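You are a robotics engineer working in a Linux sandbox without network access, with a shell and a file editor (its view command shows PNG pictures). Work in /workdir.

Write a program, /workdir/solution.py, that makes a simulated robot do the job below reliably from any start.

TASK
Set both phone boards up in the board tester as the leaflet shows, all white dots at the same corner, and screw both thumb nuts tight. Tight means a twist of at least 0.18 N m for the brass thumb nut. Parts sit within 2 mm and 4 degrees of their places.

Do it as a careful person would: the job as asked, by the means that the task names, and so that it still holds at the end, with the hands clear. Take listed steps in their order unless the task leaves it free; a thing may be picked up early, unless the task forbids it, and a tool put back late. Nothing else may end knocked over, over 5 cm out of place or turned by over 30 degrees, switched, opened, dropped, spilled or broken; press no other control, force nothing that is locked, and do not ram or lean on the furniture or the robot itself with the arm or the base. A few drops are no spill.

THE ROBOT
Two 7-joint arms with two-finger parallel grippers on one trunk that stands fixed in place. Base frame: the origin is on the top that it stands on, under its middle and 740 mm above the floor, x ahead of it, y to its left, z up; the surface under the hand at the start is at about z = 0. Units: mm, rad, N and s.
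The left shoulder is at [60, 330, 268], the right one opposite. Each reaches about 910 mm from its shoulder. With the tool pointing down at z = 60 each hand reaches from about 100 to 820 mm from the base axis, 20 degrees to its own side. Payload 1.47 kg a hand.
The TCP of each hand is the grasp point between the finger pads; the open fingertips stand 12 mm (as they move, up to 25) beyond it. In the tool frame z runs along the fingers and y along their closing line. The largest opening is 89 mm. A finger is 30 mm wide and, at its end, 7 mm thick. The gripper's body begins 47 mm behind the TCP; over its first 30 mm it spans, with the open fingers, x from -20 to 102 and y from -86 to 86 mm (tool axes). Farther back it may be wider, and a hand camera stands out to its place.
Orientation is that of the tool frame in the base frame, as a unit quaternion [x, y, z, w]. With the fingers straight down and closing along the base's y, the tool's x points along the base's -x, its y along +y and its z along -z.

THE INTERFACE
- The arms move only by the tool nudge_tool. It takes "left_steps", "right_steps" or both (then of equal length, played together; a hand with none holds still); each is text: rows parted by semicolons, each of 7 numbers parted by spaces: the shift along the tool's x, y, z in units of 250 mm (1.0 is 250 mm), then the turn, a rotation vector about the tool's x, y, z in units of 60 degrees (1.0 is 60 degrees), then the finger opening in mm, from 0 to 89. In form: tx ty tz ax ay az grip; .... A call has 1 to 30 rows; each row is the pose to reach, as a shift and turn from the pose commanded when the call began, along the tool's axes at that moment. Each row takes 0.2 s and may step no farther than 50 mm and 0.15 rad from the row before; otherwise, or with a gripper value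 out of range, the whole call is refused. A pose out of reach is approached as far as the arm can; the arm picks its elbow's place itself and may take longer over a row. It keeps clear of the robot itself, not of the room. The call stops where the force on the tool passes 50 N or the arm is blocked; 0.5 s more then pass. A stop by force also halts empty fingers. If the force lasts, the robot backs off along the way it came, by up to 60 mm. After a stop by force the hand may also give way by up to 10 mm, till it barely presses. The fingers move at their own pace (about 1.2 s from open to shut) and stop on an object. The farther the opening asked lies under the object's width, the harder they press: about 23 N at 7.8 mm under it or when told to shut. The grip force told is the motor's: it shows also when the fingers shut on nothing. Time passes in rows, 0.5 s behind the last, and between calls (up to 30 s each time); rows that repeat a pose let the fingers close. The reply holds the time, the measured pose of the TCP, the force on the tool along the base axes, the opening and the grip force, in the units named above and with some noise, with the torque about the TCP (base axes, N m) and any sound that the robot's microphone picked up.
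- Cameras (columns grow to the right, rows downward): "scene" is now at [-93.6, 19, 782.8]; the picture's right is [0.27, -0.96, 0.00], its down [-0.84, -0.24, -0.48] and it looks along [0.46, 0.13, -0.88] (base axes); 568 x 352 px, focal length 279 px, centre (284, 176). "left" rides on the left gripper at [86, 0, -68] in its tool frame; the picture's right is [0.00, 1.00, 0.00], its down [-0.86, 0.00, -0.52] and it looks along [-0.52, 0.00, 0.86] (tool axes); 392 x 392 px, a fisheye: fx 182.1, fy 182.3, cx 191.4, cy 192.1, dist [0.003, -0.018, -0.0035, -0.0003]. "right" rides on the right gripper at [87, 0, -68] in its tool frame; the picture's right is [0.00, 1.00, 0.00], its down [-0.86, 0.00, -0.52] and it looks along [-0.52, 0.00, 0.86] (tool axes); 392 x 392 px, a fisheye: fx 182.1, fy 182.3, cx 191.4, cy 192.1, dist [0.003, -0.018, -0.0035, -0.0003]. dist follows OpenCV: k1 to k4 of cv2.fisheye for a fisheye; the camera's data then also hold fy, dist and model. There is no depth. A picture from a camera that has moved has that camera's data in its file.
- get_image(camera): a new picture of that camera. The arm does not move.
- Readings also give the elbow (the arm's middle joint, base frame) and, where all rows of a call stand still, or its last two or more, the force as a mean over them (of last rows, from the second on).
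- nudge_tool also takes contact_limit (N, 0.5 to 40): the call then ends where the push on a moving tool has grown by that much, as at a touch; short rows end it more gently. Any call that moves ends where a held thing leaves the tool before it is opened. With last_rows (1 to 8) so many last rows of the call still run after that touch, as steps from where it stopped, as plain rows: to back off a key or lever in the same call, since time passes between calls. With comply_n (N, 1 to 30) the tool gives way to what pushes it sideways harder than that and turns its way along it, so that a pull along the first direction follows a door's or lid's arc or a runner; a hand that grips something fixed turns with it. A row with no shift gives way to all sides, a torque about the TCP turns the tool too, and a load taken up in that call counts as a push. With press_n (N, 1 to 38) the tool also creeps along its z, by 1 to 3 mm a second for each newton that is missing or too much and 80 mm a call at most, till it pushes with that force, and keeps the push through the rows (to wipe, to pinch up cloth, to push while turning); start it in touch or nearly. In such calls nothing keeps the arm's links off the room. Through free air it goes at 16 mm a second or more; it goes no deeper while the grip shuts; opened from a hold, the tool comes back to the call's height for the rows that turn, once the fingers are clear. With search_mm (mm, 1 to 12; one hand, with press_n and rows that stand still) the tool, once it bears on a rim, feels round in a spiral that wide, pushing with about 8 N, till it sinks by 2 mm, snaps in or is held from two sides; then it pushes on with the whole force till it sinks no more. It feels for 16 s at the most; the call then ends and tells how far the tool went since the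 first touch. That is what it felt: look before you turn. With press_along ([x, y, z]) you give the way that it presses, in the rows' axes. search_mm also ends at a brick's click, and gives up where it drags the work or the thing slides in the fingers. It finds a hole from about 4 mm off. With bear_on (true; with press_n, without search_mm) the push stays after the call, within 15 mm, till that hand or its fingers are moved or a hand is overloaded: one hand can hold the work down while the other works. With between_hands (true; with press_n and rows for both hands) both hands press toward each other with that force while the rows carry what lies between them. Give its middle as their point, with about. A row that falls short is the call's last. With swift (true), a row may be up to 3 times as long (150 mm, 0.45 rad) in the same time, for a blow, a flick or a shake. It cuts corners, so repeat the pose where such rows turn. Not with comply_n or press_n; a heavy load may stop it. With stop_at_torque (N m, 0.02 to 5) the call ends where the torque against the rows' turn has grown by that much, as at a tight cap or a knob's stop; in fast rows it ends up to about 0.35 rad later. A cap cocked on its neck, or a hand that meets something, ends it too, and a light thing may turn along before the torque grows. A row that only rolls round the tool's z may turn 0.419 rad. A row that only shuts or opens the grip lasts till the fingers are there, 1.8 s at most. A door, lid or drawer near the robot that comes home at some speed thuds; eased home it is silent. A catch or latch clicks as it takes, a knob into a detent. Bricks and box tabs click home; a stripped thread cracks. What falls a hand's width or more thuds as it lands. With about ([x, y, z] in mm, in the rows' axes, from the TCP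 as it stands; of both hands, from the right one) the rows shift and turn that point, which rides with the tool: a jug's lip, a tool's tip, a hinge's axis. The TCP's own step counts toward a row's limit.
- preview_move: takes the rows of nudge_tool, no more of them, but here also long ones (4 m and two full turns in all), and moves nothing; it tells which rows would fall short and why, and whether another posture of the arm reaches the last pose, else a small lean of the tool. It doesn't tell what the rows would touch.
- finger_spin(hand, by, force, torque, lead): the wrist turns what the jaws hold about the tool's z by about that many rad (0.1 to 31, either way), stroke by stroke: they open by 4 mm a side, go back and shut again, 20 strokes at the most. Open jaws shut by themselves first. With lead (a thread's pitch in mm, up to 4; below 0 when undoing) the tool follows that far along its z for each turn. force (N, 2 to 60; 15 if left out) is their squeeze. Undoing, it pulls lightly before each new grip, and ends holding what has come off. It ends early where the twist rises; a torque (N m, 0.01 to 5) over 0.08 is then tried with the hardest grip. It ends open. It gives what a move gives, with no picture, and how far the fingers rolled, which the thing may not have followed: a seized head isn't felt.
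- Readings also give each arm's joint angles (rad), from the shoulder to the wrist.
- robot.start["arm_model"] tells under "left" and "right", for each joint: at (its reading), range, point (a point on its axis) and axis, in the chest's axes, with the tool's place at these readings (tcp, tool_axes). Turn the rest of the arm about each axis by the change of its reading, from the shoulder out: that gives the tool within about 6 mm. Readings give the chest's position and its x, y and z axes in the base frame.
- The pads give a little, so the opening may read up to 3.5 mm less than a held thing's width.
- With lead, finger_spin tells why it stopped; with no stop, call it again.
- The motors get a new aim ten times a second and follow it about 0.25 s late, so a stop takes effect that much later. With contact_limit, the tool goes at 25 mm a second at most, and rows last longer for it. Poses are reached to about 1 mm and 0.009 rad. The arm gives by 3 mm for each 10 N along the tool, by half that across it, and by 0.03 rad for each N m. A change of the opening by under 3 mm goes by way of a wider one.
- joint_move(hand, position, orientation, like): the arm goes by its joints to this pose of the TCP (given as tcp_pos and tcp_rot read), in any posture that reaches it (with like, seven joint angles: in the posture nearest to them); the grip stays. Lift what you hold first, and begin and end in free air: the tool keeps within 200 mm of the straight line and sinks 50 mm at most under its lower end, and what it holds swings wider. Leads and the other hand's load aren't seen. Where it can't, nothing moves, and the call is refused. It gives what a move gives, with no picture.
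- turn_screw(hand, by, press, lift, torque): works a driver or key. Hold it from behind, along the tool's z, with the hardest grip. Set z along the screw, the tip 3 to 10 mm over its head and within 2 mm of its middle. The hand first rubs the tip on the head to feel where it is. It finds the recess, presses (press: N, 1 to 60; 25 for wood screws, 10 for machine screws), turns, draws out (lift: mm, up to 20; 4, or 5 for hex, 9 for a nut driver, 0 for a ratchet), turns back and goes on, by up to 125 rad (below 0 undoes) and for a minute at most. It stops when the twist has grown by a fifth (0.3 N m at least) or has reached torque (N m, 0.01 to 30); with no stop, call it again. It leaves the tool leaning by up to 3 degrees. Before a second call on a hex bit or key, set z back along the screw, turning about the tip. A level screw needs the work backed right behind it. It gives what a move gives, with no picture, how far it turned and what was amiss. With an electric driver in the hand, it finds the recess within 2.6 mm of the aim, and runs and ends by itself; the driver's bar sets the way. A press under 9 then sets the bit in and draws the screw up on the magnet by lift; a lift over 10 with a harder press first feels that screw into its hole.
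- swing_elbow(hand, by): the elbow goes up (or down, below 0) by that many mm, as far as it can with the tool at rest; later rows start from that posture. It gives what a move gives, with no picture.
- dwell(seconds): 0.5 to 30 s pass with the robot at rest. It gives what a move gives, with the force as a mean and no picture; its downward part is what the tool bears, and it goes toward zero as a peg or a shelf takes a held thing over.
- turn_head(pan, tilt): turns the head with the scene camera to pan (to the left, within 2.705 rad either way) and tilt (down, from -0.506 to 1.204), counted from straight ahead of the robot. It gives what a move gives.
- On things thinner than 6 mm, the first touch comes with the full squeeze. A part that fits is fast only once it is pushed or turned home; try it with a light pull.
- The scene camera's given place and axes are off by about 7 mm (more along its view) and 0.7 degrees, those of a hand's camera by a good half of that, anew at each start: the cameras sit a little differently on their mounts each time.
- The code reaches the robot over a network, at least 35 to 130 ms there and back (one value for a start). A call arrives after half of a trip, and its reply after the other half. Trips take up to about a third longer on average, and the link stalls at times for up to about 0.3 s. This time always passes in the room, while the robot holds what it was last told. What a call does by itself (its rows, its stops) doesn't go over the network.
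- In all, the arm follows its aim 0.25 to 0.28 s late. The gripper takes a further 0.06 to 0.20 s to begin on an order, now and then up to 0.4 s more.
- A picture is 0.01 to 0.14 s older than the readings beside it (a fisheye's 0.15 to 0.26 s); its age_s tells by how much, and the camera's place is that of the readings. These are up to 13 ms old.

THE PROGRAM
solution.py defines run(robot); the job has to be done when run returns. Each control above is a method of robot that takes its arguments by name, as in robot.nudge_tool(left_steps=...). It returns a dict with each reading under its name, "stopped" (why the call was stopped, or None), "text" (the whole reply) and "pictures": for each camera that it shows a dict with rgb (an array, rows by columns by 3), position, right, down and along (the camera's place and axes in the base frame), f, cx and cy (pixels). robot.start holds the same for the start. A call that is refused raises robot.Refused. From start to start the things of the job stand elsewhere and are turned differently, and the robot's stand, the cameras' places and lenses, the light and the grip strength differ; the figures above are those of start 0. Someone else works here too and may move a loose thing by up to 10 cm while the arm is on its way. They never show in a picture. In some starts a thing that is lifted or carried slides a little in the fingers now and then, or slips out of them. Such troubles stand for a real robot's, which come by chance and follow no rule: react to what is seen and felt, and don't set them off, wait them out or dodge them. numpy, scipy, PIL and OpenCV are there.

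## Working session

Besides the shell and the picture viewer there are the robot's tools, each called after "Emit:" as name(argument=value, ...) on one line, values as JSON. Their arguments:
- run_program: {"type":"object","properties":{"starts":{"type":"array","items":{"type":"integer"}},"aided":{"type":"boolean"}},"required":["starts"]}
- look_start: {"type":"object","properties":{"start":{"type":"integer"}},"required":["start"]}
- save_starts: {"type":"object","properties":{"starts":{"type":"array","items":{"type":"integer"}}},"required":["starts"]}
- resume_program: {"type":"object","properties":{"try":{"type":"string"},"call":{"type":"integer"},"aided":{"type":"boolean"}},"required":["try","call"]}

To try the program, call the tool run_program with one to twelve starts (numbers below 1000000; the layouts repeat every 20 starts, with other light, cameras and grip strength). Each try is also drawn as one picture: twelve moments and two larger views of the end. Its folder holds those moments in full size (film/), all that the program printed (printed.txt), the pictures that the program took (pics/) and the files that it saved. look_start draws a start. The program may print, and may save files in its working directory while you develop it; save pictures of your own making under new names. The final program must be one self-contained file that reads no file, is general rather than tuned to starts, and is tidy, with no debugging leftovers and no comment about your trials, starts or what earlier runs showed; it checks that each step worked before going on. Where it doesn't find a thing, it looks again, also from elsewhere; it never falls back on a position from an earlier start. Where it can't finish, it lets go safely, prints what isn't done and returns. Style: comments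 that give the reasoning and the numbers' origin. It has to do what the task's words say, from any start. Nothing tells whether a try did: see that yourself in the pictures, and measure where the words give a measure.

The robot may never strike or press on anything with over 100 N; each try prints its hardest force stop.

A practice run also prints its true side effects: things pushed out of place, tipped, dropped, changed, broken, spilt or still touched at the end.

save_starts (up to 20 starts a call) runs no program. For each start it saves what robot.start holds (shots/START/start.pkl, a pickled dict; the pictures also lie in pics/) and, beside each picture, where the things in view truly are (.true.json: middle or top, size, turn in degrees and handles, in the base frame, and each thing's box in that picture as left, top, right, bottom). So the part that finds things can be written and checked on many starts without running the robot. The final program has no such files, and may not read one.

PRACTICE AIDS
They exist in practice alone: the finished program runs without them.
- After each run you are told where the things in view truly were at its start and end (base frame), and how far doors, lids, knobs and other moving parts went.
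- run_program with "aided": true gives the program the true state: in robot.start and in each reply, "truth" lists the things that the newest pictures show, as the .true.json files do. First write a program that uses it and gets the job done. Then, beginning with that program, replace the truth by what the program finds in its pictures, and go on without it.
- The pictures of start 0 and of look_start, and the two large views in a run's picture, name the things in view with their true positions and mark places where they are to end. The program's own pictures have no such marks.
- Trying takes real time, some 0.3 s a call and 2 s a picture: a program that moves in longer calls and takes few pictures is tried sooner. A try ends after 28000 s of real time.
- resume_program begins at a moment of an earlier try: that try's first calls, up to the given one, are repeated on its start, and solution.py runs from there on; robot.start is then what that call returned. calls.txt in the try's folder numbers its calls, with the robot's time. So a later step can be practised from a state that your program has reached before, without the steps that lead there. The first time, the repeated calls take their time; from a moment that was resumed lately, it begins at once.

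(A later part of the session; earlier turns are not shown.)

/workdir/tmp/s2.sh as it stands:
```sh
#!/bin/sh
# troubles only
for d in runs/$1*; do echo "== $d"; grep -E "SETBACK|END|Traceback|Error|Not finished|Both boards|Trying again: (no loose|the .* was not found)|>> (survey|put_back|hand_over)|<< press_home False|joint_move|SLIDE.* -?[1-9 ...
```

Emit:
run_program(starts=[68,69,70,71,72], aided=true)

```text
start 68: the program ran to its end; ended at 840 s after 516 calls; force stops 0; side effects: none; picture: runs/030_start68/film.png
truly, at the start (base frame, mm): tester base middle [368.0, 119.0, 29.0], turned 21.0 degrees; locating plate middle [339.0, 413.0, 22.0], turned -57.0 degrees; signal board middle [309.0, -21.0, 19.0], turned -85.0 degrees; pin plate middle [410.0, 459.0, 22.0], turned -57.0 degrees; logic board middle [237.0, -28.0, 19.0], turned -85.0 degrees; pressure plate middle [268.0, 366.0, 21.0], turned -57.0 degrees; brass thumb nut middle [323.0, -168.0, 8.0], turned 59.0 degrees; brass thumb nut middle [284.0, -119.0, 17.0], turned -139.0 degrees; board tester leaflet middle [599.0, 220.0, 133.0], turned -91.0 degrees; board rest middle [275.0, -53.0, 9.0], turned -85.0 degrees; plate rest middle [339.0, 413.0, 9.0], turned -57.0 degrees
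truly, at the end (base frame, mm): tester base middle [368.0, 120.0, 29.0], turned 21.0 degrees; locating plate middle [368.0, 120.0, 25.0], turned 21.0 degrees; pin plate middle [368.0, 120.0, 34.0], turned 21.0 degrees; logic board middle [368.0, 119.0, 37.0], turned 20.0 degrees; pressure plate middle [368.0, 120.0, 42.0], turned 21.0 degrees; brass thumb nut middle [413.0, 137.0, 54.0], turned -9.0 degrees; brass thumb nut middle [323.0, 103.0, 54.0], turned -91.0 degrees; board tester leaflet middle [599.0, 220.0, 133.0], turned -91.0 degrees; board rest middle [275.0, -53.0, 9.0], turned -85.0 degrees; plate rest middle [339.0, 413.0, 9.0], turned -57.0 degrees
                                                                                                  .                                                                                                                                                                                                                                                                                                                                                                                                               .                                                                                                                                                                                                                                                                                                                                                                                                               .                                                                                                                                                                                                                                                                                                                                                                                                               .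                                                                                                                                                                                                                                                                                                                                                                                                               .                                                                                                                                                                                                                                                                                                                                                                                                               .                                                                                                                                                                                                                                                                                                                                                                                                               .

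start 69: the program ran to its end; ended at 1041 s after 650 calls; force stops 0; side effects: none; picture: runs/030_start69/film.png
truly, at the start (base frame, mm): tester base middle [334.0, 159.0, 29.0], turned -15.0 degrees; locating plate middle [339.0, 348.0, 22.0], turned -98.0 degrees; signal board middle [406.0, -4.0, 19.0], turned -100.0 degrees; pin plate middle [423.0, 337.0, 22.0], turned -98.0 degrees; logic board middle [335.0, 9.0, 19.0], turned -100.0 degrees; pressure plate middle [255.0, 360.0, 21.0], turned -98.0 degrees; brass thumb nut middle [242.0, -138.0, 8.0], turned 29.0 degrees; brass thumb nut middle [469.0, -148.0, 8.0], turned 112.0 degrees; plate rest middle [339.0, 348.0, 9.0], turned -98.0 degrees; board tester leaflet middle [628.0, 66.0, 133.0], turned -83.0 degrees; board rest middle [366.0, -25.0, 9.0], turned -100.0 degrees
truly, at the end (base frame, mm): tester base middle [335.0, 160.0, 29.0], turned -14.0 degrees; locating plate middle [335.0, 161.0, 25.0], turned -14.0 degrees; pin plate middle [335.0, 161.0, 34.0], turned -14.0 degrees; logic board middle [335.0, 161.0, 37.0], turned -15.0 degrees; pressure plate middle [335.0, 160.0, 42.0], turned -15.0 degrees; brass thumb nut middle [288.0, 172.0, 54.0], turned 125.0 degrees; brass thumb nut middle [381.0, 148.0, 54.0], turned -9.0 degrees; board rest middle [366.0, -25.0, 9.0], turned -100.0 degrees; board tester leaflet middle [628.0, 66.0, 133.0], turned -83.0 degrees; plate rest middle [339.0, 348.0, 9.0], turned -98.0 degrees
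                                                                                                  .                                                                                                                                                                                                                                                                                                                                                                                                               .                                                                                                                                                                                                                                                                                                                                                                                                               .                                                                                                                                                                                                                                                                                                                                                                                                               .                                                                                                                                                                                                                                                                                                                                                                                                               .                                                                                                                                                                                                                                                                                                                                                                                                               .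                                                                                                                                                                                                                                                                                                                                                                                                               .

start 70: the program ran to its end; ended at 840 s after 517 calls; force stops 0; side effects: none; picture: runs/030_start70/film.png
truly, at the start (base frame, mm): tester base middle [374.0, 99.0, 29.0], turned 151.0 degrees; locating plate middle [389.0, 349.0, 22.0], turned -84.0 degrees; signal board middle [445.0, -91.0, 19.0], turned -95.0 degrees; pin plate middle [474.0, 358.0, 22.0], turned -84.0 degrees; logic board middle [374.0, -85.0, 19.0], turned -95.0 degrees; pressure plate middle [305.0, 340.0, 21.0], turned -84.0 degrees; brass thumb nut middle [381.0, -180.0, 17.0], turned 134.0 degrees; brass thumb nut middle [439.0, -161.0, 17.0], turned -95.0 degrees; board tester leaflet middle [604.0, 7.0, 133.0], turned -90.0 degrees; plate rest middle [389.0, 349.0, 9.0], turned -84.0 degrees; board rest middle [407.0, -116.0, 9.0], turned -95.0 degrees
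truly, at the end (base frame, mm): tester base middle [373.0, 99.0, 29.0], turned 151.0 degrees; locating plate middle [374.0, 99.0, 25.0], turned 151.0 degrees; pin plate middle [374.0, 99.0, 34.0], turned 151.0 degrees; logic board middle [374.0, 98.0, 37.0], turned 151.0 degrees; pressure plate middle [374.0, 99.0, 42.0], turned 151.0 degrees; brass thumb nut middle [331.0, 122.0, 54.0], turned 35.0 degrees; brass thumb nut middle [416.0, 76.0, 54.0], turned 28.0 degrees; plate rest middle [389.0, 349.0, 9.0], turned -84.0 degrees; board tester leaflet middle [604.0, 7.0, 133.0], turned -90.0 degrees; board rest middle [407.0, -116.0, 9.0], turned -95.0 degrees
                                                                                                  .                                                                                                                                                                                                                                                                                                                                                                                                               .                                                                                                                                                                                                                                                                                                                                                                                                               .                                                                                                                                                                                                                                                                                                                                                                                                               .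                                                                                                                                                                                                                                                                                                                                                                                                               .                                                                                                                                                                                                                                                                                                                                                                                                               .                                                                                                                                                                                                                                                                                                                                                                                                               .

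start 71: the program ran to its end; ended at 1189 s after 774 calls; force stops 0; side effects: none; picture: runs/030_start71/film.png
truly, at the start (base frame, mm): tester base middle [438.0, 243.0, 29.0], turned 123.0 degrees; locating plate middle [402.0, 453.0, 22.0], turned -86.0 degrees; signal board middle [381.0, 68.0, 19.0], turned -89.0 degrees; pin plate middle [486.0, 458.0, 22.0], turned -86.0 degrees; logic board middle [309.0, 67.0, 19.0], turned -89.0 degrees; pressure plate middle [317.0, 447.0, 21.0], turned -86.0 degrees; brass thumb nut middle [243.0, -139.0, 8.0], turned 121.0 degrees; brass thumb nut middle [486.0, -16.0, 8.0], turned 90.0 degrees; plate rest middle [402.0, 453.0, 9.0], turned -86.0 degrees; board rest middle [345.0, 40.0, 9.0], turned -89.0 degrees; board tester leaflet middle [657.0, 172.0, 133.0], turned -89.0 degrees; enamel mug middle [650.0, 700.0, 40.0], turned 60.0 degrees
truly, at the end (base frame, mm): tester base middle [438.0, 243.0, 29.0], turned 123.0 degrees; locating plate middle [438.0, 243.0, 25.0], turned 123.0 degrees; pin plate middle [438.0, 242.0, 34.0], turned 123.0 degrees; logic board middle [438.0, 242.0, 37.0], turned 123.0 degrees; pressure plate middle [438.0, 242.0, 42.0], turned 123.0 degrees; brass thumb nut middle [464.0, 202.0, 54.0], turned -89.0 degrees; brass thumb nut middle [412.0, 283.0, 54.0], turned -163.0 degrees; plate rest middle [402.0, 453.0, 9.0], turned -86.0 degrees; board tester leaflet middle [657.0, 172.0, 133.0], turned -89.0 degrees; board rest middle [345.0, 40.0, 9.0], turned -89.0 degrees
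                                                                                                  .                                                                                                                                                                                                                                                                                                                                                                                                               .                                                                                                                                                                                                                                                                                                                                                                                                               .                                                                                                                                                                                                                                                                                                                                                                                                               .                                                                                                                                                                                                                                                                                                                                                                                                               .                                                                                                                                                                                                                                                                                                                                                                                                               .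                                                                                                                                                                                                                                                                                                                                                                                                               .

start 72: the program ran to its end; ended at 811 s after 483 calls; force stops 0; side effects: none; picture: runs/030_start72/film.png
truly, at the start (base frame, mm): tester base middle [287.0, 131.0, 29.0], turned 37.0 degrees; locating plate middle [350.0, 369.0, 22.0], turned -94.0 degrees; signal board middle [350.0, -75.0, 19.0], turned -110.0 degrees; pin plate middle [435.0, 363.0, 22.0], turned -94.0 degrees; logic board middle [283.0, -50.0, 19.0], turned -110.0 degrees; pressure plate middle [266.0, 376.0, 21.0], turned -94.0 degrees; brass thumb nut middle [283.0, -131.0, 17.0], turned -54.0 degrees; brass thumb nut middle [468.0, -96.0, 8.0], turned 45.0 degrees; board rest middle [307.0, -89.0, 9.0], turned -110.0 degrees; board tester leaflet middle [600.0, 162.0, 133.0], turned -91.0 degrees; insulating tape middle [610.0, -350.0, 10.0], turned -90.0 degrees; plate rest middle [350.0, 369.0, 9.0], turned -94.0 degrees
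truly, at the end (base frame, mm): tester base middle [286.0, 132.0, 29.0], turned 37.0 degrees; locating plate middle [286.0, 132.0, 25.0], turned 37.0 degrees; pin plate middle [285.0, 132.0, 34.0], turned 38.0 degrees; logic board middle [285.0, 131.0, 37.0], turned 38.0 degrees; pressure plate middle [286.0, 132.0, 42.0], turned 38.0 degrees; brass thumb nut middle [248.0, 103.0, 54.0], turned 170.0 degrees; brass thumb nut middle [324.0, 161.0, 54.0], turned 158.0 degrees; plate rest middle [350.0, 369.0, 9.0], turned -94.0 degrees; board tester leaflet middle [600.0, 162.0, 133.0], turned -91.0 degrees; board rest middle [307.0, -89.0, 9.0], turned -110.0 degrees
                                                                                                  .                                                                                                                                                                                                                                                                                                                                                                                                               .                                                                                                                                                                                                                                                                                                                                                                                                               .                                                                                                                                                                                                                                                                                                                                                                                                               .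                                                                                                                                                                                                                                                                                                                                                                                                               .                                                                                                                                                                                                                                                                                                                                                                                                               .                                                                                                                                                                                                                                                                                                                                                                                                               .
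```

```bash
cd /workdir; tmp/s2.sh 030 150
```

```text
== runs/030_start68
  59.8 SLIDE locating plate [0.01 0.00 -2.67] yaw 0.00 tilt 0.0 q 0.97
 182.1 SLIDE pin plate [-0.01 0.00 -5.59] yaw -0.00 tilt 0.6 q 0.92
Both boards are set up in the tester and both thumb nuts are tight.
 840.2 END real 584 s, calls 516, looks 52
== runs/030_start69
 187.4 SETBACK the pin plate slipped out of the fingers
 365.2 SLIDE pressure plate [-0.01 0.00 -4.51] yaw 0.00 tilt 0.1 q 0.87
 529.5 SETBACK the thumb nut slipped out of the fingers
Both boards are set up in the tester and both thumb nuts are tight.
1040.8 END real 717 s, calls 650, looks 64
== runs/030_start70
Both boards are set up in the tester and both thumb nuts are tight.
 840.3 END real 612 s, calls 517, looks 53
== runs/030_start71
 112.8 SLIDE signal board [0.00 -0.00 -1.96] yaw -0.00 tilt 2.1 q 0.98
 182.3 SLIDE pin plate [-0.02 0.00 -5.86] yaw 0.00 tilt 0.1 q 0.96
 529.6 SETBACK the thumb nut slipped out of the fingers
 565.3 SETBACK the thumb nut slipped out of the fingers
 595.9 SETBACK the thumb nut slipped out of the fingers
 627.5 >> put_back
 669.6 SETBACK the thumb nut slipped out of the fingers
 700.8 >> put_back
 742.2 >> put_back
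 785.6 >> put_back
Both boards are set up in the tester and both thumb nuts are tight.
1188.9 END real 843 s, calls 774, looks 78
== runs/030_start72
 230.8 SLIDE logic board [-0.00 0.00 2.08] yaw 0.00 tilt 5.4 q 0.87
Both boards are set up in the tester and both thumb nuts are tight.
 810.9 END real 562 s, calls 483, looks 48
```

```bash
cd /workdir && awk '$1>505 && $1<830' runs/030_start71/printed.txt | grep -vE "spot|look|best_fit|fit_edges|grip 89|settle|approach" | cut -c1-200 | head -90
```

```text
 505.2 << nut height 2.53 TRUE [464.0, 202.0] yaw -95.0 tilt 0 z [47.0, 62.0]
 505.2 >> fetch_nut
 512.0    fit_nut [489.95 -10.70 1.92] yaw -5.33 tilt 35.6 axis [-0.31 -0.49  0.81] misfit 0.0527 TRUE [486.0, -16.0] yaw 90.0 tilt 0 z [0.0, 15.0]
 514.9 >> take thumb nut   6.5
 516.5   grip 36.0 gap 35.4 force 0.1 F [-0.4, -1.0, 0.7] z 88.3
 524.9 #392   feel from [-0.42 -0.32 15.93] free miss [-0.72  0.68 -0.27] rot [-0.14 -0.21  0.26] z 27.9 F [-0.8, -0.2, -0.2] gap 35.4
 527.1   grip 18.0 gap 26.0 force 21.4 F [-0.3, -0.8, -0.4] z 28.9
 527.9    note held says [488.08 -15.90 0.04] yaw 59.93 tilt 0.1 bias [-1.48 -0.39 -0.78] TRUE [487.0, -16.0] yaw 90.0 tilt 1 z [0.0, 15.0]
 529.6 SETBACK the thumb nut slipped out of the fingers
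 529.6 >> recover
 530.9   grip 29.6 gap 29.8 force 0.1 F [-0.5, 0.2, 0.2] z 99.7
 532.5 >> fetch_nut
 540.4    fit_nut [521.99 -31.31 16.21] yaw -0.02 tilt 177.9 axis [-0.03 -0.03 -1.  ] misfit 0.0358 TRUE [521.0, -32.0] yaw 40.0 tilt 180 z [0.0, 15.0]
 550.5 >> take thumb nut   3.5
 552.1   grip 35.8 gap 35.9 force 0.0 F [0.2, -0.2, -0.2] z 87.6
 560.2 #425   feel from [ 0.15  0.22 16.31] free miss [-0.15  0.32  0.11] rot [-0.02  0.26 -0.16] z 28.4 F [-0.2, 0.0, 0.9] gap 35.9
 562.2   grip 17.8 gap 26.0 force 21.9 F [-1.7, 0.7, 2.8] z 28.9
 563.0    note held says [521.97 -31.63 16.80] yaw -0.04 tilt 179.9 bias [0. 0. 0.] TRUE [521.0, -32.0] yaw 40.0 tilt 180 z [0.0, 15.0]
 565.3 #429 TEXT ['stopped in row 5 (left hand): the held thing left the tool; the commanded pose is now the measured one']
 565.3 SETBACK the thumb nut slipped out of the fingers
 565.3 >> recover
 566.5   grip 29.9 gap 29.9 force 0.0 F [-0.3, 0.5, 0.9] z 99.4
 568.3 >> fetch_nut
 576.8    fit_nut [521.51 -24.98 14.55] yaw -0.01 tilt 178.4 axis [ 0.02  0.01 -1.  ] misfit 0.0301 TRUE [521.0, -25.0] yaw 31.0 tilt 180 z [0.0, 15.0]
 581.9 >> take thumb nut   3.5
 583.6   grip 35.6 gap 35.8 force 0.1 F [1.3, -0.2, 0.1] z 89.9
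 591.7 #451   feel from [ 0.52  0.43 15.49] free miss [-0.28 -0.57  0.59] rot [-0.11 -0.17 -0.18] z 28.3 F [0.3, -0.5, -0.4] gap 35.8
 592.9   grip 17.6 gap 26.2 force 21.4 F [0.5, -1.0, 0.1] z 28.6
 593.7    note held says [522.19 -25.84 16.14] yaw 0.09 tilt 179.9 bias [0. 0. 0.] TRUE [520.0, -24.0] yaw 31.0 tilt 180 z [0.0, 15.0]
 595.9 #455 TEXT ['stopped in row 5 (left hand): the held thing left the tool; the commanded pose is now the measured one']
 595.9 SETBACK the thumb nut slipped out of the fingers
 595.9 >> recover
 596.9   grip 29.4 gap 29.1 force 0.0 F [0.4, -0.7, -0.5] z 99.1
 598.5 >> fetch_nut
 608.9    fit_nut [530.31 -27.04 12.16] yaw -44.38 tilt 94.2 axis [-0.6  -0.8  -0.07] misfit 0.0268 TRUE [524.0, -34.0] yaw 145.0 tilt 90 z [-3.0, 29.0]
 611.7 >> take thumb nut   3.5
 613.5   grip 35.8 gap 36.0 force 0.1 F [-0.1, 0.3, 0.5] z 90.9
 621.6 #482   feel from [-0.27 -0.49 14.81] free miss [0.63 0.81 0.61] rot [0.01 0.05 0.08] z 28.9 F [-0.4, 0.4, -0.3] gap 36.0
 624.9   grip 17.8 gap 25.2 force 16.3 F [-0.6, 0.7, -0.1] z 29.1
 625.7    note held says [530.76 -27.47 12.07] yaw -44.61 tilt 94.3 bias [0. 0. 0.] TRUE [525.0, -35.0] yaw 143.0 tilt 90 z [-3.0, 29.0]
 627.5 >> put_back
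 637.9 #495   feel from [-0.34 -0.62 16.11] free miss [0.46 0.78 0.51] rot [-0.04  0.21 -0.06] z 28.0 F [-0.7, 0.2, 2.2] gap 25.2
 639.1   grip 35.8 gap 35.5 force 0.0 F [0.1, 0.2, -0.5] z 27.4
 642.4 << fetch_nut False
 642.4 >> fetch_nut
 644.6 #499 ELBOW [281.3, 408.9, 450.5] [428.8, -60.7, 99.6] [-0.548, 0.831, 1.183, 2.25, 0.958, 0.368, -2.264] None
 651.4    fit_nut [427.12 -75.16 19.31] yaw -0.29 tilt 168.7 axis [ 0.05  0.19 -0.98] misfit 0.0246 TRUE [427.0, -73.0] yaw -115.0 tilt 0 z [0.0, 15.0]
 653.3 >> take thumb nut   6.5
 654.9   grip 36.0 gap 36.3 force 0.1 F [0.2, -0.1, -0.2] z 91.0
 662.9 #519   feel from [ 0.06 -0.1  15.63] free miss [ 0.36  0.7  -0.07] rot [-0.16  0.01  0.1 ] z 28.1 F [0.4, 0.0, 0.8] gap 36.3
 666.5   grip 18.0 gap 25.2 force 17.3 F [0.0, 0.2, 0.2] z 29.1
 667.3    note held says [427.71 -74.29 0.29] yaw -99.99 tilt 0.0 bias [-0.52 -0.46 -1.29] TRUE [427.0, -73.0] yaw -115.0 tilt 1 z [0.0, 15.0]
 669.6 #525 TEXT ['stopped in row 5 (left hand): the held thing left the tool; the commanded pose is now the measured one']
 669.6 SETBACK the thumb nut slipped out of the fingers
 669.6 >> recover
 670.6   grip 29.4 gap 29.5 force 0.0 F [0.1, 0.1, 0.8] z 99.9
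 672.4 >> fetch_nut
 680.4    fit_nut [463.87 -76.22 15.91] yaw 0.00 tilt 179.0 axis [-0.01  0.01 -1.  ] misfit 0.0386 TRUE [463.0, -76.0] yaw -73.0 tilt 180 z [0.0, 15.0]
 685.5 >> take thumb nut   3.5
 687.2   grip 35.9 gap 35.9 force 0.1 F [0.0, 0.0, -0.6] z 89.4
 695.4 #552   feel from [ 0.57 -0.02 16.08] free miss [-0.33  0.48 -0.12] rot [-0.15 -0.49 -0.13] z 27.4 F [0.1, 0.3, 0.9] gap 35.9
 698.2   grip 17.9 gap 26.0 force 21.8 F [0.9, -0.2, -0.4] z 28.4
 699.0    note held says [464.92 -76.84 17.40] yaw 0.02 tilt 179.9 bias [0. 0. 0.] TRUE [463.0, -77.0] yaw -73.0 tilt 180 z [0.0, 15.0]
 700.8 >> put_back
 710.9 #564   feel from [-0.42  0.19 15.17] TOUCH miss [-0.32  0.09  3.97] rot [ 0.07 -0.13  0.06] z 25.1 F [0.1, -0.5, 1.2] gap 26.0
 712.1   grip 36.0 gap 35.9 force 0.1 F [0.5, -0.2, 0.0] z 25.1
 715.4 << fetch_nut False
 715.4 >> fetch_nut
 722.1    fit_nut [430.94 -99.13 15.38] yaw 0.00 tilt 178.8 axis [-0.    0.02 -1.  ] misfit 0.0452 TRUE [430.0, -99.0] yaw -89.0 tilt 180 z [0.0, 15.0]
 726.6 >> take thumb nut   3.5
 728.3   grip 35.8 gap 35.5 force 0.0 F [1.1, 0.8, 0.0] z 89.5
 736.9 #587   feel from [ 0.38  0.08 16.81] TOUCH miss [ 0.78 -0.22  0.01] rot [0.05 0.05 0.18] z 28.3 F [-0.6, -0.1, 0.4] gap 35.5
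 739.7   grip 17.8 gap 25.3 force 16.9 F [-0.6, -1.0, -0.2] z 28.6
 740.5    note held says [431.14 -99.79 17.13] yaw -0.03 tilt 179.9 bias [0. 0. 0.] TRUE [431.0, -99.0] yaw -89.0 tilt 180 z [0.0, 15.0]
 742.2 >> put_back
 753.0 #599   feel from [-0.6  -0.61 15.77] TOUCH miss [0.4  1.09 4.17] rot [ 0.24  0.03 -0.06] z 25.3 F [0.8, 0.3, -0.1] gap 25.3
 754.2   grip 35.8 gap 35.6 force 0.0 F [-0.6, -0.6, -0.7] z 25.2
 757.6 << fetch_nut False
 757.6 >> fetch_nut
 759.4 #603 ELBOW [284.9, 267.9, 454.9] [409.0, -136.7, 100.5] [0.171, 0.73, 0.461, 2.26, -0.873, -0.716, -0.045] None
 766.2    fit_nut [409.67 -147.09 12.89] yaw 14.85 tilt 96.2 axis [ 0.19 -0.98 -0.11] misfit 0.0360 TRUE [410.0, -155.0] yaw -170.0 tilt 90 z [-3.0, 29.0]
 768.3 #614 ELBOW [218.7, 187.6, 477.9] [411.8, -160.8, 90.7] [0.632, 0.634, 0.391, 1.613, -0.278, 0.953, -0.429] None
 770.3 >> take thumb nut   3.5
 771.9   grip 35.7 gap 35.0 force 0.1 F [0.3, -0.9, 0.6] z 90.0
 779.7 #624   feel from [ 0.2   0.38 16.34] free miss [-1.2  -0.42 -0.06] rot [ 0.05 -0.05 -0.1 ] z 31.1 F [-0.4, -0.8, 0.3] gap 35.0
 782.2   grip 17.7 gap 25.1 force 17.0 F [-0.8, 0.8, -0.7] z 31.2
 783.1    note held says [410.10 -148.05 13.01] yaw 14.93 tilt 96.2 bias [0. 0. 0.] TRUE [411.0, -155.0] yaw -169.0 tilt 90 z [-3.0, 29.0]
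 785.6 >> put_back
 786.5 #630 ELBOW [221.2, 118.5, 403.5] [414.0, -164.0, 100.0] [0.857, 0.939, 0.274, 0.997, -0.328, 1.567, -0.26] None
 798.0 #637   feel from [ 0.24 -0.64 16.97] TOUCH miss [0.64 0.06 3.77] rot [-0.12 -0.   -0.07] z 24.9 F [0.9, 0.2, 0.5] gap 25.1
```

Emit:
run_program(starts=[73,74,75,76,78], aided=true)

```text
start 73: the program ran to its end; ended at 788 s after 513 calls; force stops 0; side effects: none; picture: runs/031_start73/film.png
truly, at the start (base frame, mm): tester base middle [352.0, 2.0, 29.0], turned -19.0 degrees; locating plate middle [338.0, 207.0, 22.0], turned -67.0 degrees; signal board middle [421.0, -143.0, 19.0], turned -82.0 degrees; pin plate middle [416.0, 241.0, 22.0], turned -67.0 degrees; logic board middle [350.0, -153.0, 19.0], turned -82.0 degrees; pressure plate middle [260.0, 174.0, 21.0], turned -67.0 degrees; brass thumb nut middle [153.0, -44.0, 8.0], turned -29.0 degrees; brass thumb nut middle [461.0, -221.0, 17.0], turned 156.0 degrees; board tester leaflet middle [623.0, -26.0, 133.0], turned -93.0 degrees; plate rest middle [338.0, 207.0, 9.0], turned -67.0 degrees; board rest middle [389.0, -175.0, 9.0], turned -82.0 degrees
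truly, at the end (base frame, mm): tester base middle [352.0, 2.0, 29.0], turned -19.0 degrees; locating plate middle [352.0, 2.0, 25.0], turned -19.0 degrees; pin plate middle [352.0, 2.0, 34.0], turned -19.0 degrees; logic board middle [352.0, 3.0, 37.0], turned -19.0 degrees; pressure plate middle [352.0, 3.0, 42.0], turned -19.0 degrees; brass thumb nut middle [397.0, -13.0, 54.0], turned 29.0 degrees; brass thumb nut middle [306.0, 18.0, 54.0], turned -28.0 degrees; board tester leaflet middle [623.0, -26.0, 133.0], turned -93.0 degrees; board rest middle [389.0, -175.0, 9.0], turned -82.0 degrees; plate rest middle [338.0, 207.0, 9.0], turned -67.0 degrees
                                                                                                  .                                                                                                                                                                                                                                                                                                                                                                                                               .                                                                                                                                                                                                                                                                                                                                                                                                               .                                                                                                                                                                                                                                                                                                                                                                                                               .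                                                                                                                                                                                                                                                                                                                                                                                                               .                                                                                                                                                                                                                                                                                                                                                                                                               .                                                                                                                                                                                                                                                                                                                                                                                                               .

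start 74: the program ran to its end; ended at 860 s after 501 calls; force stops 0; side effects: none; picture: runs/031_start74/film.png
truly, at the start (base frame, mm): tester base middle [301.0, 193.0, 29.0], turned -142.0 degrees; locating plate middle [353.0, 402.0, 22.0], turned -102.0 degrees; signal board middle [326.0, -3.0, 19.0], turned -105.0 degrees; pin plate middle [437.0, 385.0, 22.0], turned -102.0 degrees; logic board middle [257.0, 16.0, 19.0], turned -105.0 degrees; pressure plate middle [270.0, 420.0, 21.0], turned -102.0 degrees; brass thumb nut middle [284.0, -215.0, 8.0], turned 50.0 degrees; brass thumb nut middle [402.0, -142.0, 8.0], turned 132.0 degrees; board rest middle [284.0, -20.0, 9.0], turned -105.0 degrees; board tester leaflet middle [605.0, 155.0, 133.0], turned -91.0 degrees; plate rest middle [353.0, 402.0, 9.0], turned -102.0 degrees; insulating tape middle [610.0, -350.0, 10.0], turned -90.0 degrees
truly, at the end (base frame, mm): tester base middle [300.0, 195.0, 29.0], turned -141.0 degrees; locating plate middle [301.0, 195.0, 25.0], turned -141.0 degrees; pin plate middle [300.0, 195.0, 34.0], turned -141.0 degrees; logic board middle [301.0, 194.0, 37.0], turned -141.0 degrees; pressure plate middle [301.0, 195.0, 42.0], turned -141.0 degrees; brass thumb nut middle [338.0, 225.0, 54.0], turned 96.0 degrees; brass thumb nut middle [263.0, 165.0, 54.0], turned 32.0 degrees; board rest middle [284.0, -20.0, 9.0], turned -105.0 degrees; plate rest middle [353.0, 402.0, 9.0], turned -102.0 degrees; board tester leaflet middle [605.0, 155.0, 133.0], turned -91.0 degrees
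                                                                                                  .                                                                                                                                                                                                                                                                                                                                                                                                               .                                                                                                                                                                                                                                                                                                                                                                                                               .                                                                                                                                                                                                                                                                                                                                                                                                               .                                                                                                                                                                                                                                                                                                                                                                                                               .                                                                                                                                                                                                                                                                                                                                                                                                               .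                                                                                                                                                                                                                                                                                                                                                                                                               .

start 75: the program ran to its end; ended at 829 s after 555 calls; force stops 0; side effects: none; picture: runs/031_start75/film.png
truly, at the start (base frame, mm): tester base middle [298.0, 173.0, 29.0], turned -88.0 degrees; locating plate middle [290.0, 372.0, 22.0], turned -90.0 degrees; signal board middle [320.0, -9.0, 19.0], turned -108.0 degrees; pin plate middle [375.0, 372.0, 22.0], turned -90.0 degrees; logic board middle [251.0, 13.0, 19.0], turned -108.0 degrees; pressure plate middle [205.0, 372.0, 21.0], turned -90.0 degrees; brass thumb nut middle [342.0, -158.0, 8.0], turned -129.0 degrees; brass thumb nut middle [343.0, -91.0, 12.0], turned -95.0 degrees; board tester leaflet middle [577.0, 202.0, 133.0], turned -80.0 degrees; board rest middle [277.0, -25.0, 9.0], turned -108.0 degrees; plate rest middle [290.0, 372.0, 9.0], turned -90.0 degrees; insulating tape middle [610.0, -350.0, 10.0], turned -90.0 degrees
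truly, at the end (base frame, mm): tester base middle [298.0, 173.0, 29.0], turned -88.0 degrees; locating plate middle [298.0, 173.0, 25.0], turned -88.0 degrees; pin plate middle [298.0, 173.0, 34.0], turned -88.0 degrees; logic board middle [298.0, 172.0, 37.0], turned -88.0 degrees; pressure plate middle [298.0, 173.0, 42.0], turned -87.0 degrees; brass thumb nut middle [296.0, 221.0, 54.0], turned 35.0 degrees; brass thumb nut middle [300.0, 125.0, 54.0], turned -140.0 degrees; board rest middle [277.0, -26.0, 9.0], turned -108.0 degrees; board tester leaflet middle [577.0, 202.0, 133.0], turned -80.0 degrees; plate rest middle [290.0, 372.0, 9.0], turned -90.0 degrees
                                                                                                  .                                                                                                                                                                                                                                                                                                                                                                                                               .                                                                                                                                                                                                                                                                                                                                                                                                               .                                                                                                                                                                                                                                                                                                                                                                                                               .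                                                                                                                                                                                                                                                                                                                                                                                                               .                                                                                                                                                                                                                                                                                                                                                                                                               .                                                                                                                                                                                                                                                                                                                                                                                                               .

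start 76: the program ran to its end; ended at 904 s after 565 calls; force stops 0; side effects: none; picture: runs/031_start76/film.png
truly, at the start (base frame, mm): tester base middle [241.0, 188.0, 29.0], turned 151.0 degrees; locating plate middle [302.0, 395.0, 22.0], turned -87.0 degrees; signal board middle [385.0, 42.0, 19.0], turned -85.0 degrees; pin plate middle [387.0, 400.0, 22.0], turned -87.0 degrees; logic board middle [313.0, 36.0, 19.0], turned -85.0 degrees; pressure plate middle [217.0, 391.0, 21.0], turned -87.0 degrees; brass thumb nut middle [301.0, -102.0, 8.0], turned 37.0 degrees; brass thumb nut middle [469.0, -78.0, 8.0], turned 34.0 degrees; board tester leaflet middle [586.0, 255.0, 133.0], turned -94.0 degrees; board rest middle [352.0, 11.0, 9.0], turned -85.0 degrees; plate rest middle [302.0, 395.0, 9.0], turned -87.0 degrees; insulating tape middle [660.0, -300.0, 10.0], turned -90.0 degrees
truly, at the end (base frame, mm): tester base middle [240.0, 189.0, 29.0], turned 151.0 degrees; locating plate middle [241.0, 188.0, 25.0], turned 152.0 degrees; pin plate middle [241.0, 188.0, 34.0], turned 151.0 degrees; logic board middle [241.0, 188.0, 37.0], turned 151.0 degrees; pressure plate middle [241.0, 189.0, 42.0], turned 151.0 degrees; brass thumb nut middle [198.0, 212.0, 54.0], turned -45.0 degrees; brass thumb nut middle [283.0, 166.0, 54.0], turned 146.0 degrees; plate rest middle [302.0, 395.0, 9.0], turned -87.0 degrees; board rest middle [352.0, 11.0, 9.0], turned -85.0 degrees; board tester leaflet middle [586.0, 255.0, 133.0], turned -94.0 degrees
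                                                                                                  .                                                                                                                                                                                                                                                                                                                                                                                                               .                                                                                                                                                                                                                                                                                                                                                                                                               .                                                                                                                                                                                                                                                                                                                                                                                                               .                                                                                                                                                                                                                                                                                                                                                                                                               .                                                                                                                                                                                                                                                                                                                                                                                                               .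                                                                                                                                                                                                                                                                                                                                                                                                               .

start 78: the program ran to its end; ended at 895 s after 540 calls; force stops 0; side effects: none; picture: runs/031_start78/film.png
truly, at the start (base frame, mm): tester base middle [231.0, 75.0, 29.0], turned -106.0 degrees; locating plate middle [412.0, 338.0, 22.0], turned -90.0 degrees; signal board middle [453.0, -60.0, 19.0], turned -91.0 degrees; pin plate middle [497.0, 338.0, 22.0], turned -90.0 degrees; logic board middle [381.0, -58.0, 19.0], turned -91.0 degrees; pressure plate middle [327.0, 338.0, 21.0], turned -90.0 degrees; brass thumb nut middle [198.0, -98.0, 8.0], turned 139.0 degrees; brass thumb nut middle [294.0, -151.0, 8.0], turned 115.0 degrees; board rest middle [417.0, -87.0, 9.0], turned -91.0 degrees; board tester leaflet middle [616.0, 24.0, 133.0], turned -91.0 degrees; plate rest middle [412.0, 338.0, 9.0], turned -90.0 degrees; insulating tape middle [660.0, -400.0, 10.0], turned -90.0 degrees
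truly, at the end (base frame, mm): tester base middle [231.0, 75.0, 29.0], turned -106.0 degrees; locating plate middle [232.0, 76.0, 25.0], turned -106.0 degrees; pin plate middle [232.0, 76.0, 34.0], turned -106.0 degrees; logic board middle [232.0, 75.0, 37.0], turned -106.0 degrees; pressure plate middle [232.0, 75.0, 42.0], turned -106.0 degrees; brass thumb nut middle [218.0, 29.0, 54.0], turned 43.0 degrees; brass thumb nut middle [244.0, 122.0, 54.0], turned -106.0 degrees; board rest middle [417.0, -87.0, 9.0], turned -91.0 degrees; board tester leaflet middle [616.0, 24.0, 133.0], turned -91.0 degrees; plate rest middle [412.0, 338.0, 9.0], turned -90.0 degrees
                                                                                                  .                                                                                                                                                                                                                                                                                                                                                                                                               .                                                                                                                                                                                                                                                                                                                                                                                                               .                                                                                                                                                                                                                                                                                                                                                                                                               .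                                                                                                                                                                                                                                                                                                                                                                                                               .                                                                                                                                                                                                                                                                                                                                                                                                               .                                                                                                                                                                                                                                                                                                                                                                                                               .
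```

```bash
cd /workdir; tmp/s2.sh 031 150
```

```text
== runs/031_start73
 407.0 >> survey -0.8
Both boards are set up in the tester and both thumb nuts are tight.
 788.1 END real 580 s, calls 513, looks 54
== runs/031_start74
Both boards are set up in the tester and both thumb nuts are tight.
 859.5 END real 671 s, calls 501, looks 50
== runs/031_start75
 438.9 >> put_back
Both boards are set up in the tester and both thumb nuts are tight.
 828.7 END real 583 s, calls 555, looks 54
== runs/031_start76
 459.2 SETBACK the thumb nut was stopped over its post
 460.0 >> put_back
 504.6 #442 joint_move 'left', 'position': [199.7, 213.3, 149.8], 'like': [0.449, -1.068, -1.0, 3.152, -1.0, 1.059, 0.944], 'orientation': [-0.9692486
Both boards are set up in the tester and both thumb nuts are tight.
 904.4 END real 671 s, calls 565, looks 54
== runs/031_start78
Both boards are set up in the tester and both thumb nuts are tight.
 895.1 END real 665 s, calls 540, looks 54
```

```bash
cd /workdir; ls runs | tail -6; wc -l src/*.py; grep -c "square_up" src/d_job.py solution.py; awk '$1>425 && $1<530' runs/031_start76/printed.txt | grep -vE "spot|best_fit|grip 89" | cut -c1-260 | head -60
```

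```text
030_start72
031_start73
031_start74
031_start75
031_start76
031_start78
  253 src/a_head.py
  420 src/b_vision.py
  241 src/c_arm.py
  915 src/d_job.py
  125 src/dev.py
 1954 total
src/d_job.py:2
solution.py:2
 426.5 #359 look 32 left [284.3 165.3 103.9] yaw 32.7 lean [-0.2 -0. ] j7 61 elbow z 551 
 426.5 << nut height 4.09 TRUE [283.0, 165.0] yaw 144.0 tilt 0 z [49.0, 64.0]
 426.5 >> fetch_nut
 430.5 #364 look 33 left [230.2 -93.2 103.6] yaw 8.5 lean [-0.2 -0. ] j7 83 elbow z 550 
 433.1 #369 look 34 left [302.2 -101.7 88.7] yaw 8.1 lean [-0.1 -0.1] j7 79 elbow z 533 
 433.1    fit_nut [303.24 -101.08 18.61] yaw -0.39 tilt 169.6 axis [-0.16 -0.08 -0.98] misfit 0.0174 TRUE [301.0, -102.0] yaw 37.0 tilt 0 z [0.0, 15.0]
 433.1    fit_edges thumb nut(u) [302.60 -101.34 7.68] yaw -0.00 tilt 0.0 q 0.54 n 56 TRUE [301.0, -102.0] yaw 37.0 tilt 0 z [0.0, 15.0] 
 433.1    fit_edges thumb nut [302.53 -101.47 1.44] yaw -0.00 tilt 0.0 q 1.00 n 78 TRUE [301.0, -102.0] yaw 37.0 tilt 0 z [0.0, 15.0] 
 433.1    fit_edges thumb nut [302.25 -101.71 0.00] yaw 0.00 tilt 0.0 q 0.95 n 74 TRUE [301.0, -102.0] yaw 37.0 tilt 0 z [0.0, 15.0] 
 435.1 >> take thumb nut   6.5
 436.7   grip 36.0 gap 36.4 force 0.0 F [-1.0, 0.5, 0.4] z 90.3
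 441.9 #378   approach in 5 calls miss [-0.55 -0.59  0.58] rot [ 0.   -0.   -0.23]
 444.7 #379   feel from [-0.55 -0.59 16.23] free miss [-0.45  0.21  0.33] rot [0.   0.   0.23] z 28.5 F [-1.1, 0.4, -0.5] gap 36.4
 444.7   settle in 0 calls miss [-0.45  0.21 -0.32]
 446.6   grip 18.0 gap 25.8 force 27.5 F [0.3, 0.3, -0.6] z 28.5
 447.4 #382 look 35 left [303.2 -101.2 28.9] yaw 0.2 lean [-0.1 -0.1] j7 75 elbow z 510 
 447.4    note held says [303.50 -101.27 0.43] yaw 0.06 tilt 0.1 bias [-2.49 -0.06  0.4 ] TRUE [301.0, -101.0] yaw 37.0 tilt 0 z [0.0, 15.0]
 449.1 << fetch_nut True
 449.1 >> put_nut 48.0
 453.1 #389 look 36 left [172.8 161.6 100.7] yaw 28.6 lean [ 0.2 -0.2] j7 68 elbow z 483 
 453.1 SLIDE thumb nut [-0.00 -0.00 -0.01] yaw 0.00 tilt 0.0 q 1.00
 453.1    follow held says [172.99 161.83 72.14] yaw 28.49 tilt 0.3 bias [-2.49 -0.08  0.4 ] TRUE [171.0, 161.0] yaw 66.0 tilt 0 z [72.0, 87.0]
 453.1    fit_edges tester base [241.46 188.63 0.48] yaw 151.29 tilt 0.0 q 0.92 n 114 TRUE [241.0, 189.0] yaw 151.0 tilt 0 z [0.0, 58.0] 
 458.1 #395   approach in 5 calls miss [-0.76  0.48  6.  ] rot [-0.04  0.2   0.13]
 459.2 #396   feel from [ 0.  0. 20.] TOUCH miss [ 0.   0.  20.1] rot [0. 0. 0.] z 95.1 F [-0.6, -1.0, -0.5] gap 25.8
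 459.2 SETBACK the thumb nut was stopped over its post
 459.2 >> recover
 460.0 >> put_back
 467.6 #403   approach in 3 calls miss [ 0.79  0.31 -1.01] rot [-0.23  0.32 -0.11]
 470.3 #404   feel from [ 0.79  0.31 14.99] TOUCH miss [0.09 0.01 3.99] rot [-0.11 -0.26 -0.11] z 28.5 F [0.7, -1.1, 0.2] gap 25.8
 471.3   grip 36.0 gap 35.5 force 0.1 F [0.4, -0.1, -0.4] z 28.5
 474.4 >> fetch_nut
 476.9 #412 look 37 left [230.2 -100.2 101.5] yaw -9.1 lean [ 0.3 -0. ] j7 70 elbow z 545 
 479.5 #417 look 38 left [302.9 -102.7 90.4] yaw -9.2 lean [-0.4 -0.2] j7 65 elbow z 527 
 479.5    fit_nut [303.23 -101.93 18.41] yaw 0.33 tilt 169.4 axis [-0.17  0.07 -0.98] misfit 0.0245 TRUE [301.0, -102.0] yaw 37.0 tilt 0 z [0.0, 15.0]
 479.5    fit_edges thumb nut(u) [302.40 -101.82 7.42] yaw 0.00 tilt 0.0 q 0.52 n 61 TRUE [301.0, -102.0] yaw 37.0 tilt 0 z [0.0, 15.0] 
 479.5    fit_edges thumb nut [302.27 -101.68 1.00] yaw -0.00 tilt 0.0 q 0.99 n 86 TRUE [301.0, -102.0] yaw 37.0 tilt 0 z [0.0, 15.0] 
 479.5    fit_edges thumb nut [302.07 -101.63 0.00] yaw -0.00 tilt 0.0 q 0.98 n 85 TRUE [301.0, -102.0] yaw 37.0 tilt 0 z [0.0, 15.0] 
 481.6 >> take thumb nut   6.5
 483.2   grip 36.0 gap 36.2 force 0.1 F [0.6, -0.3, -0.7] z 89.2
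 488.4 #426   approach in 5 calls miss [-0.57  0.53 -0.22] rot [-0.34  0.23 -0.11]
 491.2 #427   feel from [-0.57  0.53 15.43] free miss [ 1.53 -0.07  0.03] rot [ 0.34 -0.11 -0.11] z 28.2 F [-0.6, -0.3, -0.6] gap 36.2
 492.0   settle in 1 calls miss [ 0.33 -0.07  0.58]
 493.9   grip 18.0 gap 25.7 force 27.2 F [0.3, -0.5, 0.5] z 29.4
 494.6 #431 look 39 left [303.9 -102.1 29.8] yaw -0.1 lean [0.2 0.1] j7 79 elbow z 506 
 494.6    note held says [303.37 -102.06 0.39] yaw -0.00 tilt 0.2 bias [-2.52 -0.04  0.34] TRUE [301.0, -102.0] yaw 38.0 tilt 0 z [0.0, 15.0]
 496.4 << fetch_nut True
 496.4 >> put_nut 48.0
 500.4 #438 look 40 left [173.2 160.3 100.1] yaw 28.5 lean [ 0.2 -0.2] j7 64 elbow z 479 
 500.4 SLIDE thumb nut [-0.00 -0.00 0.03] yaw 0.00 tilt 0.0 q 1.00
 500.4    follow held says [172.56 160.03 70.70] yaw 28.63 tilt 0.4 bias [-2.52 -0.1   0.34] TRUE [171.0, 159.0] yaw 66.0 tilt 0 z [70.0, 85.0]
 500.4    fit_edges tester base [241.24 188.56 0.44] yaw 151.29 tilt 0.0 q 0.93 n 115 TRUE [241.0, 189.0] yaw 151.0 tilt 0 z [0.0, 58.0] 
 501.5    preview: left hand would fall short: row 1, 2 (row 1: the arm would meet the robot's body; short by 7.0 mm and 0.0 rad; another posture of the arm reaches the last pose)
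 504.6 #442 joint_move {'hand': 'left', 'position': [199.7, 213.3, 149.8], 'like': [0.449, -1.068, -1.0, 3.152, -1.0, 1.059, 0.944], 'orientation': [-0.9692486441699353, -0.2460631232877235, -0.0010002565987305835, 0.0030007697961924426]} 
 509.8 #448   approach in 9 calls miss [ 0.41 -0.21  0.18] rot [-0.26 -0.06  0.18]
 511.8 #449   feel from [ 0.    0.   14.18] TOUCH miss [-0.3   0.5   5.98] rot [0.33 0.08 0.  ] z 81.8 F [-0.8, -0.4, 0.6] gap 25.7
 514.3 #450   press 0 went [ 0.1 -0.1  0. ] F [-5.1, 2.3, 9.0]
```

```bash
cd /workdir && ls runs/031_start76 | grep -v pkl; grep -nE "^ *(39[0-7])\b" runs/031_start76/calls.txt | cut -c1-420; head -3 runs/031_start76/calls.txt | cut -c1-300; ls runs/031_start76/film
```

```text
calls.txt
film
film.png
pics
printed.txt
solution.py
390:390 454.2 s nudge_tool
391:391 454.2 s preview_move
392:392 455.0 s nudge_tool
393:393 456.1 s nudge_tool
394:394 457.1 s nudge_tool
395:395 458.1 s nudge_tool
396:396 459.2 s nudge_tool
397:397 460.0 s nudge_tool
1 1.6 s preview_move
2 1.6 s preview_move
3 5.8 s nudge_tool
00_0s.png
01_30s.png
02_53s.png
03_88s.png
04_116s.png
05_146s.png
06_186s.png
07_234s.png
08_291s.png
09_460s.png
10_673s.png
11_904s.png
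```

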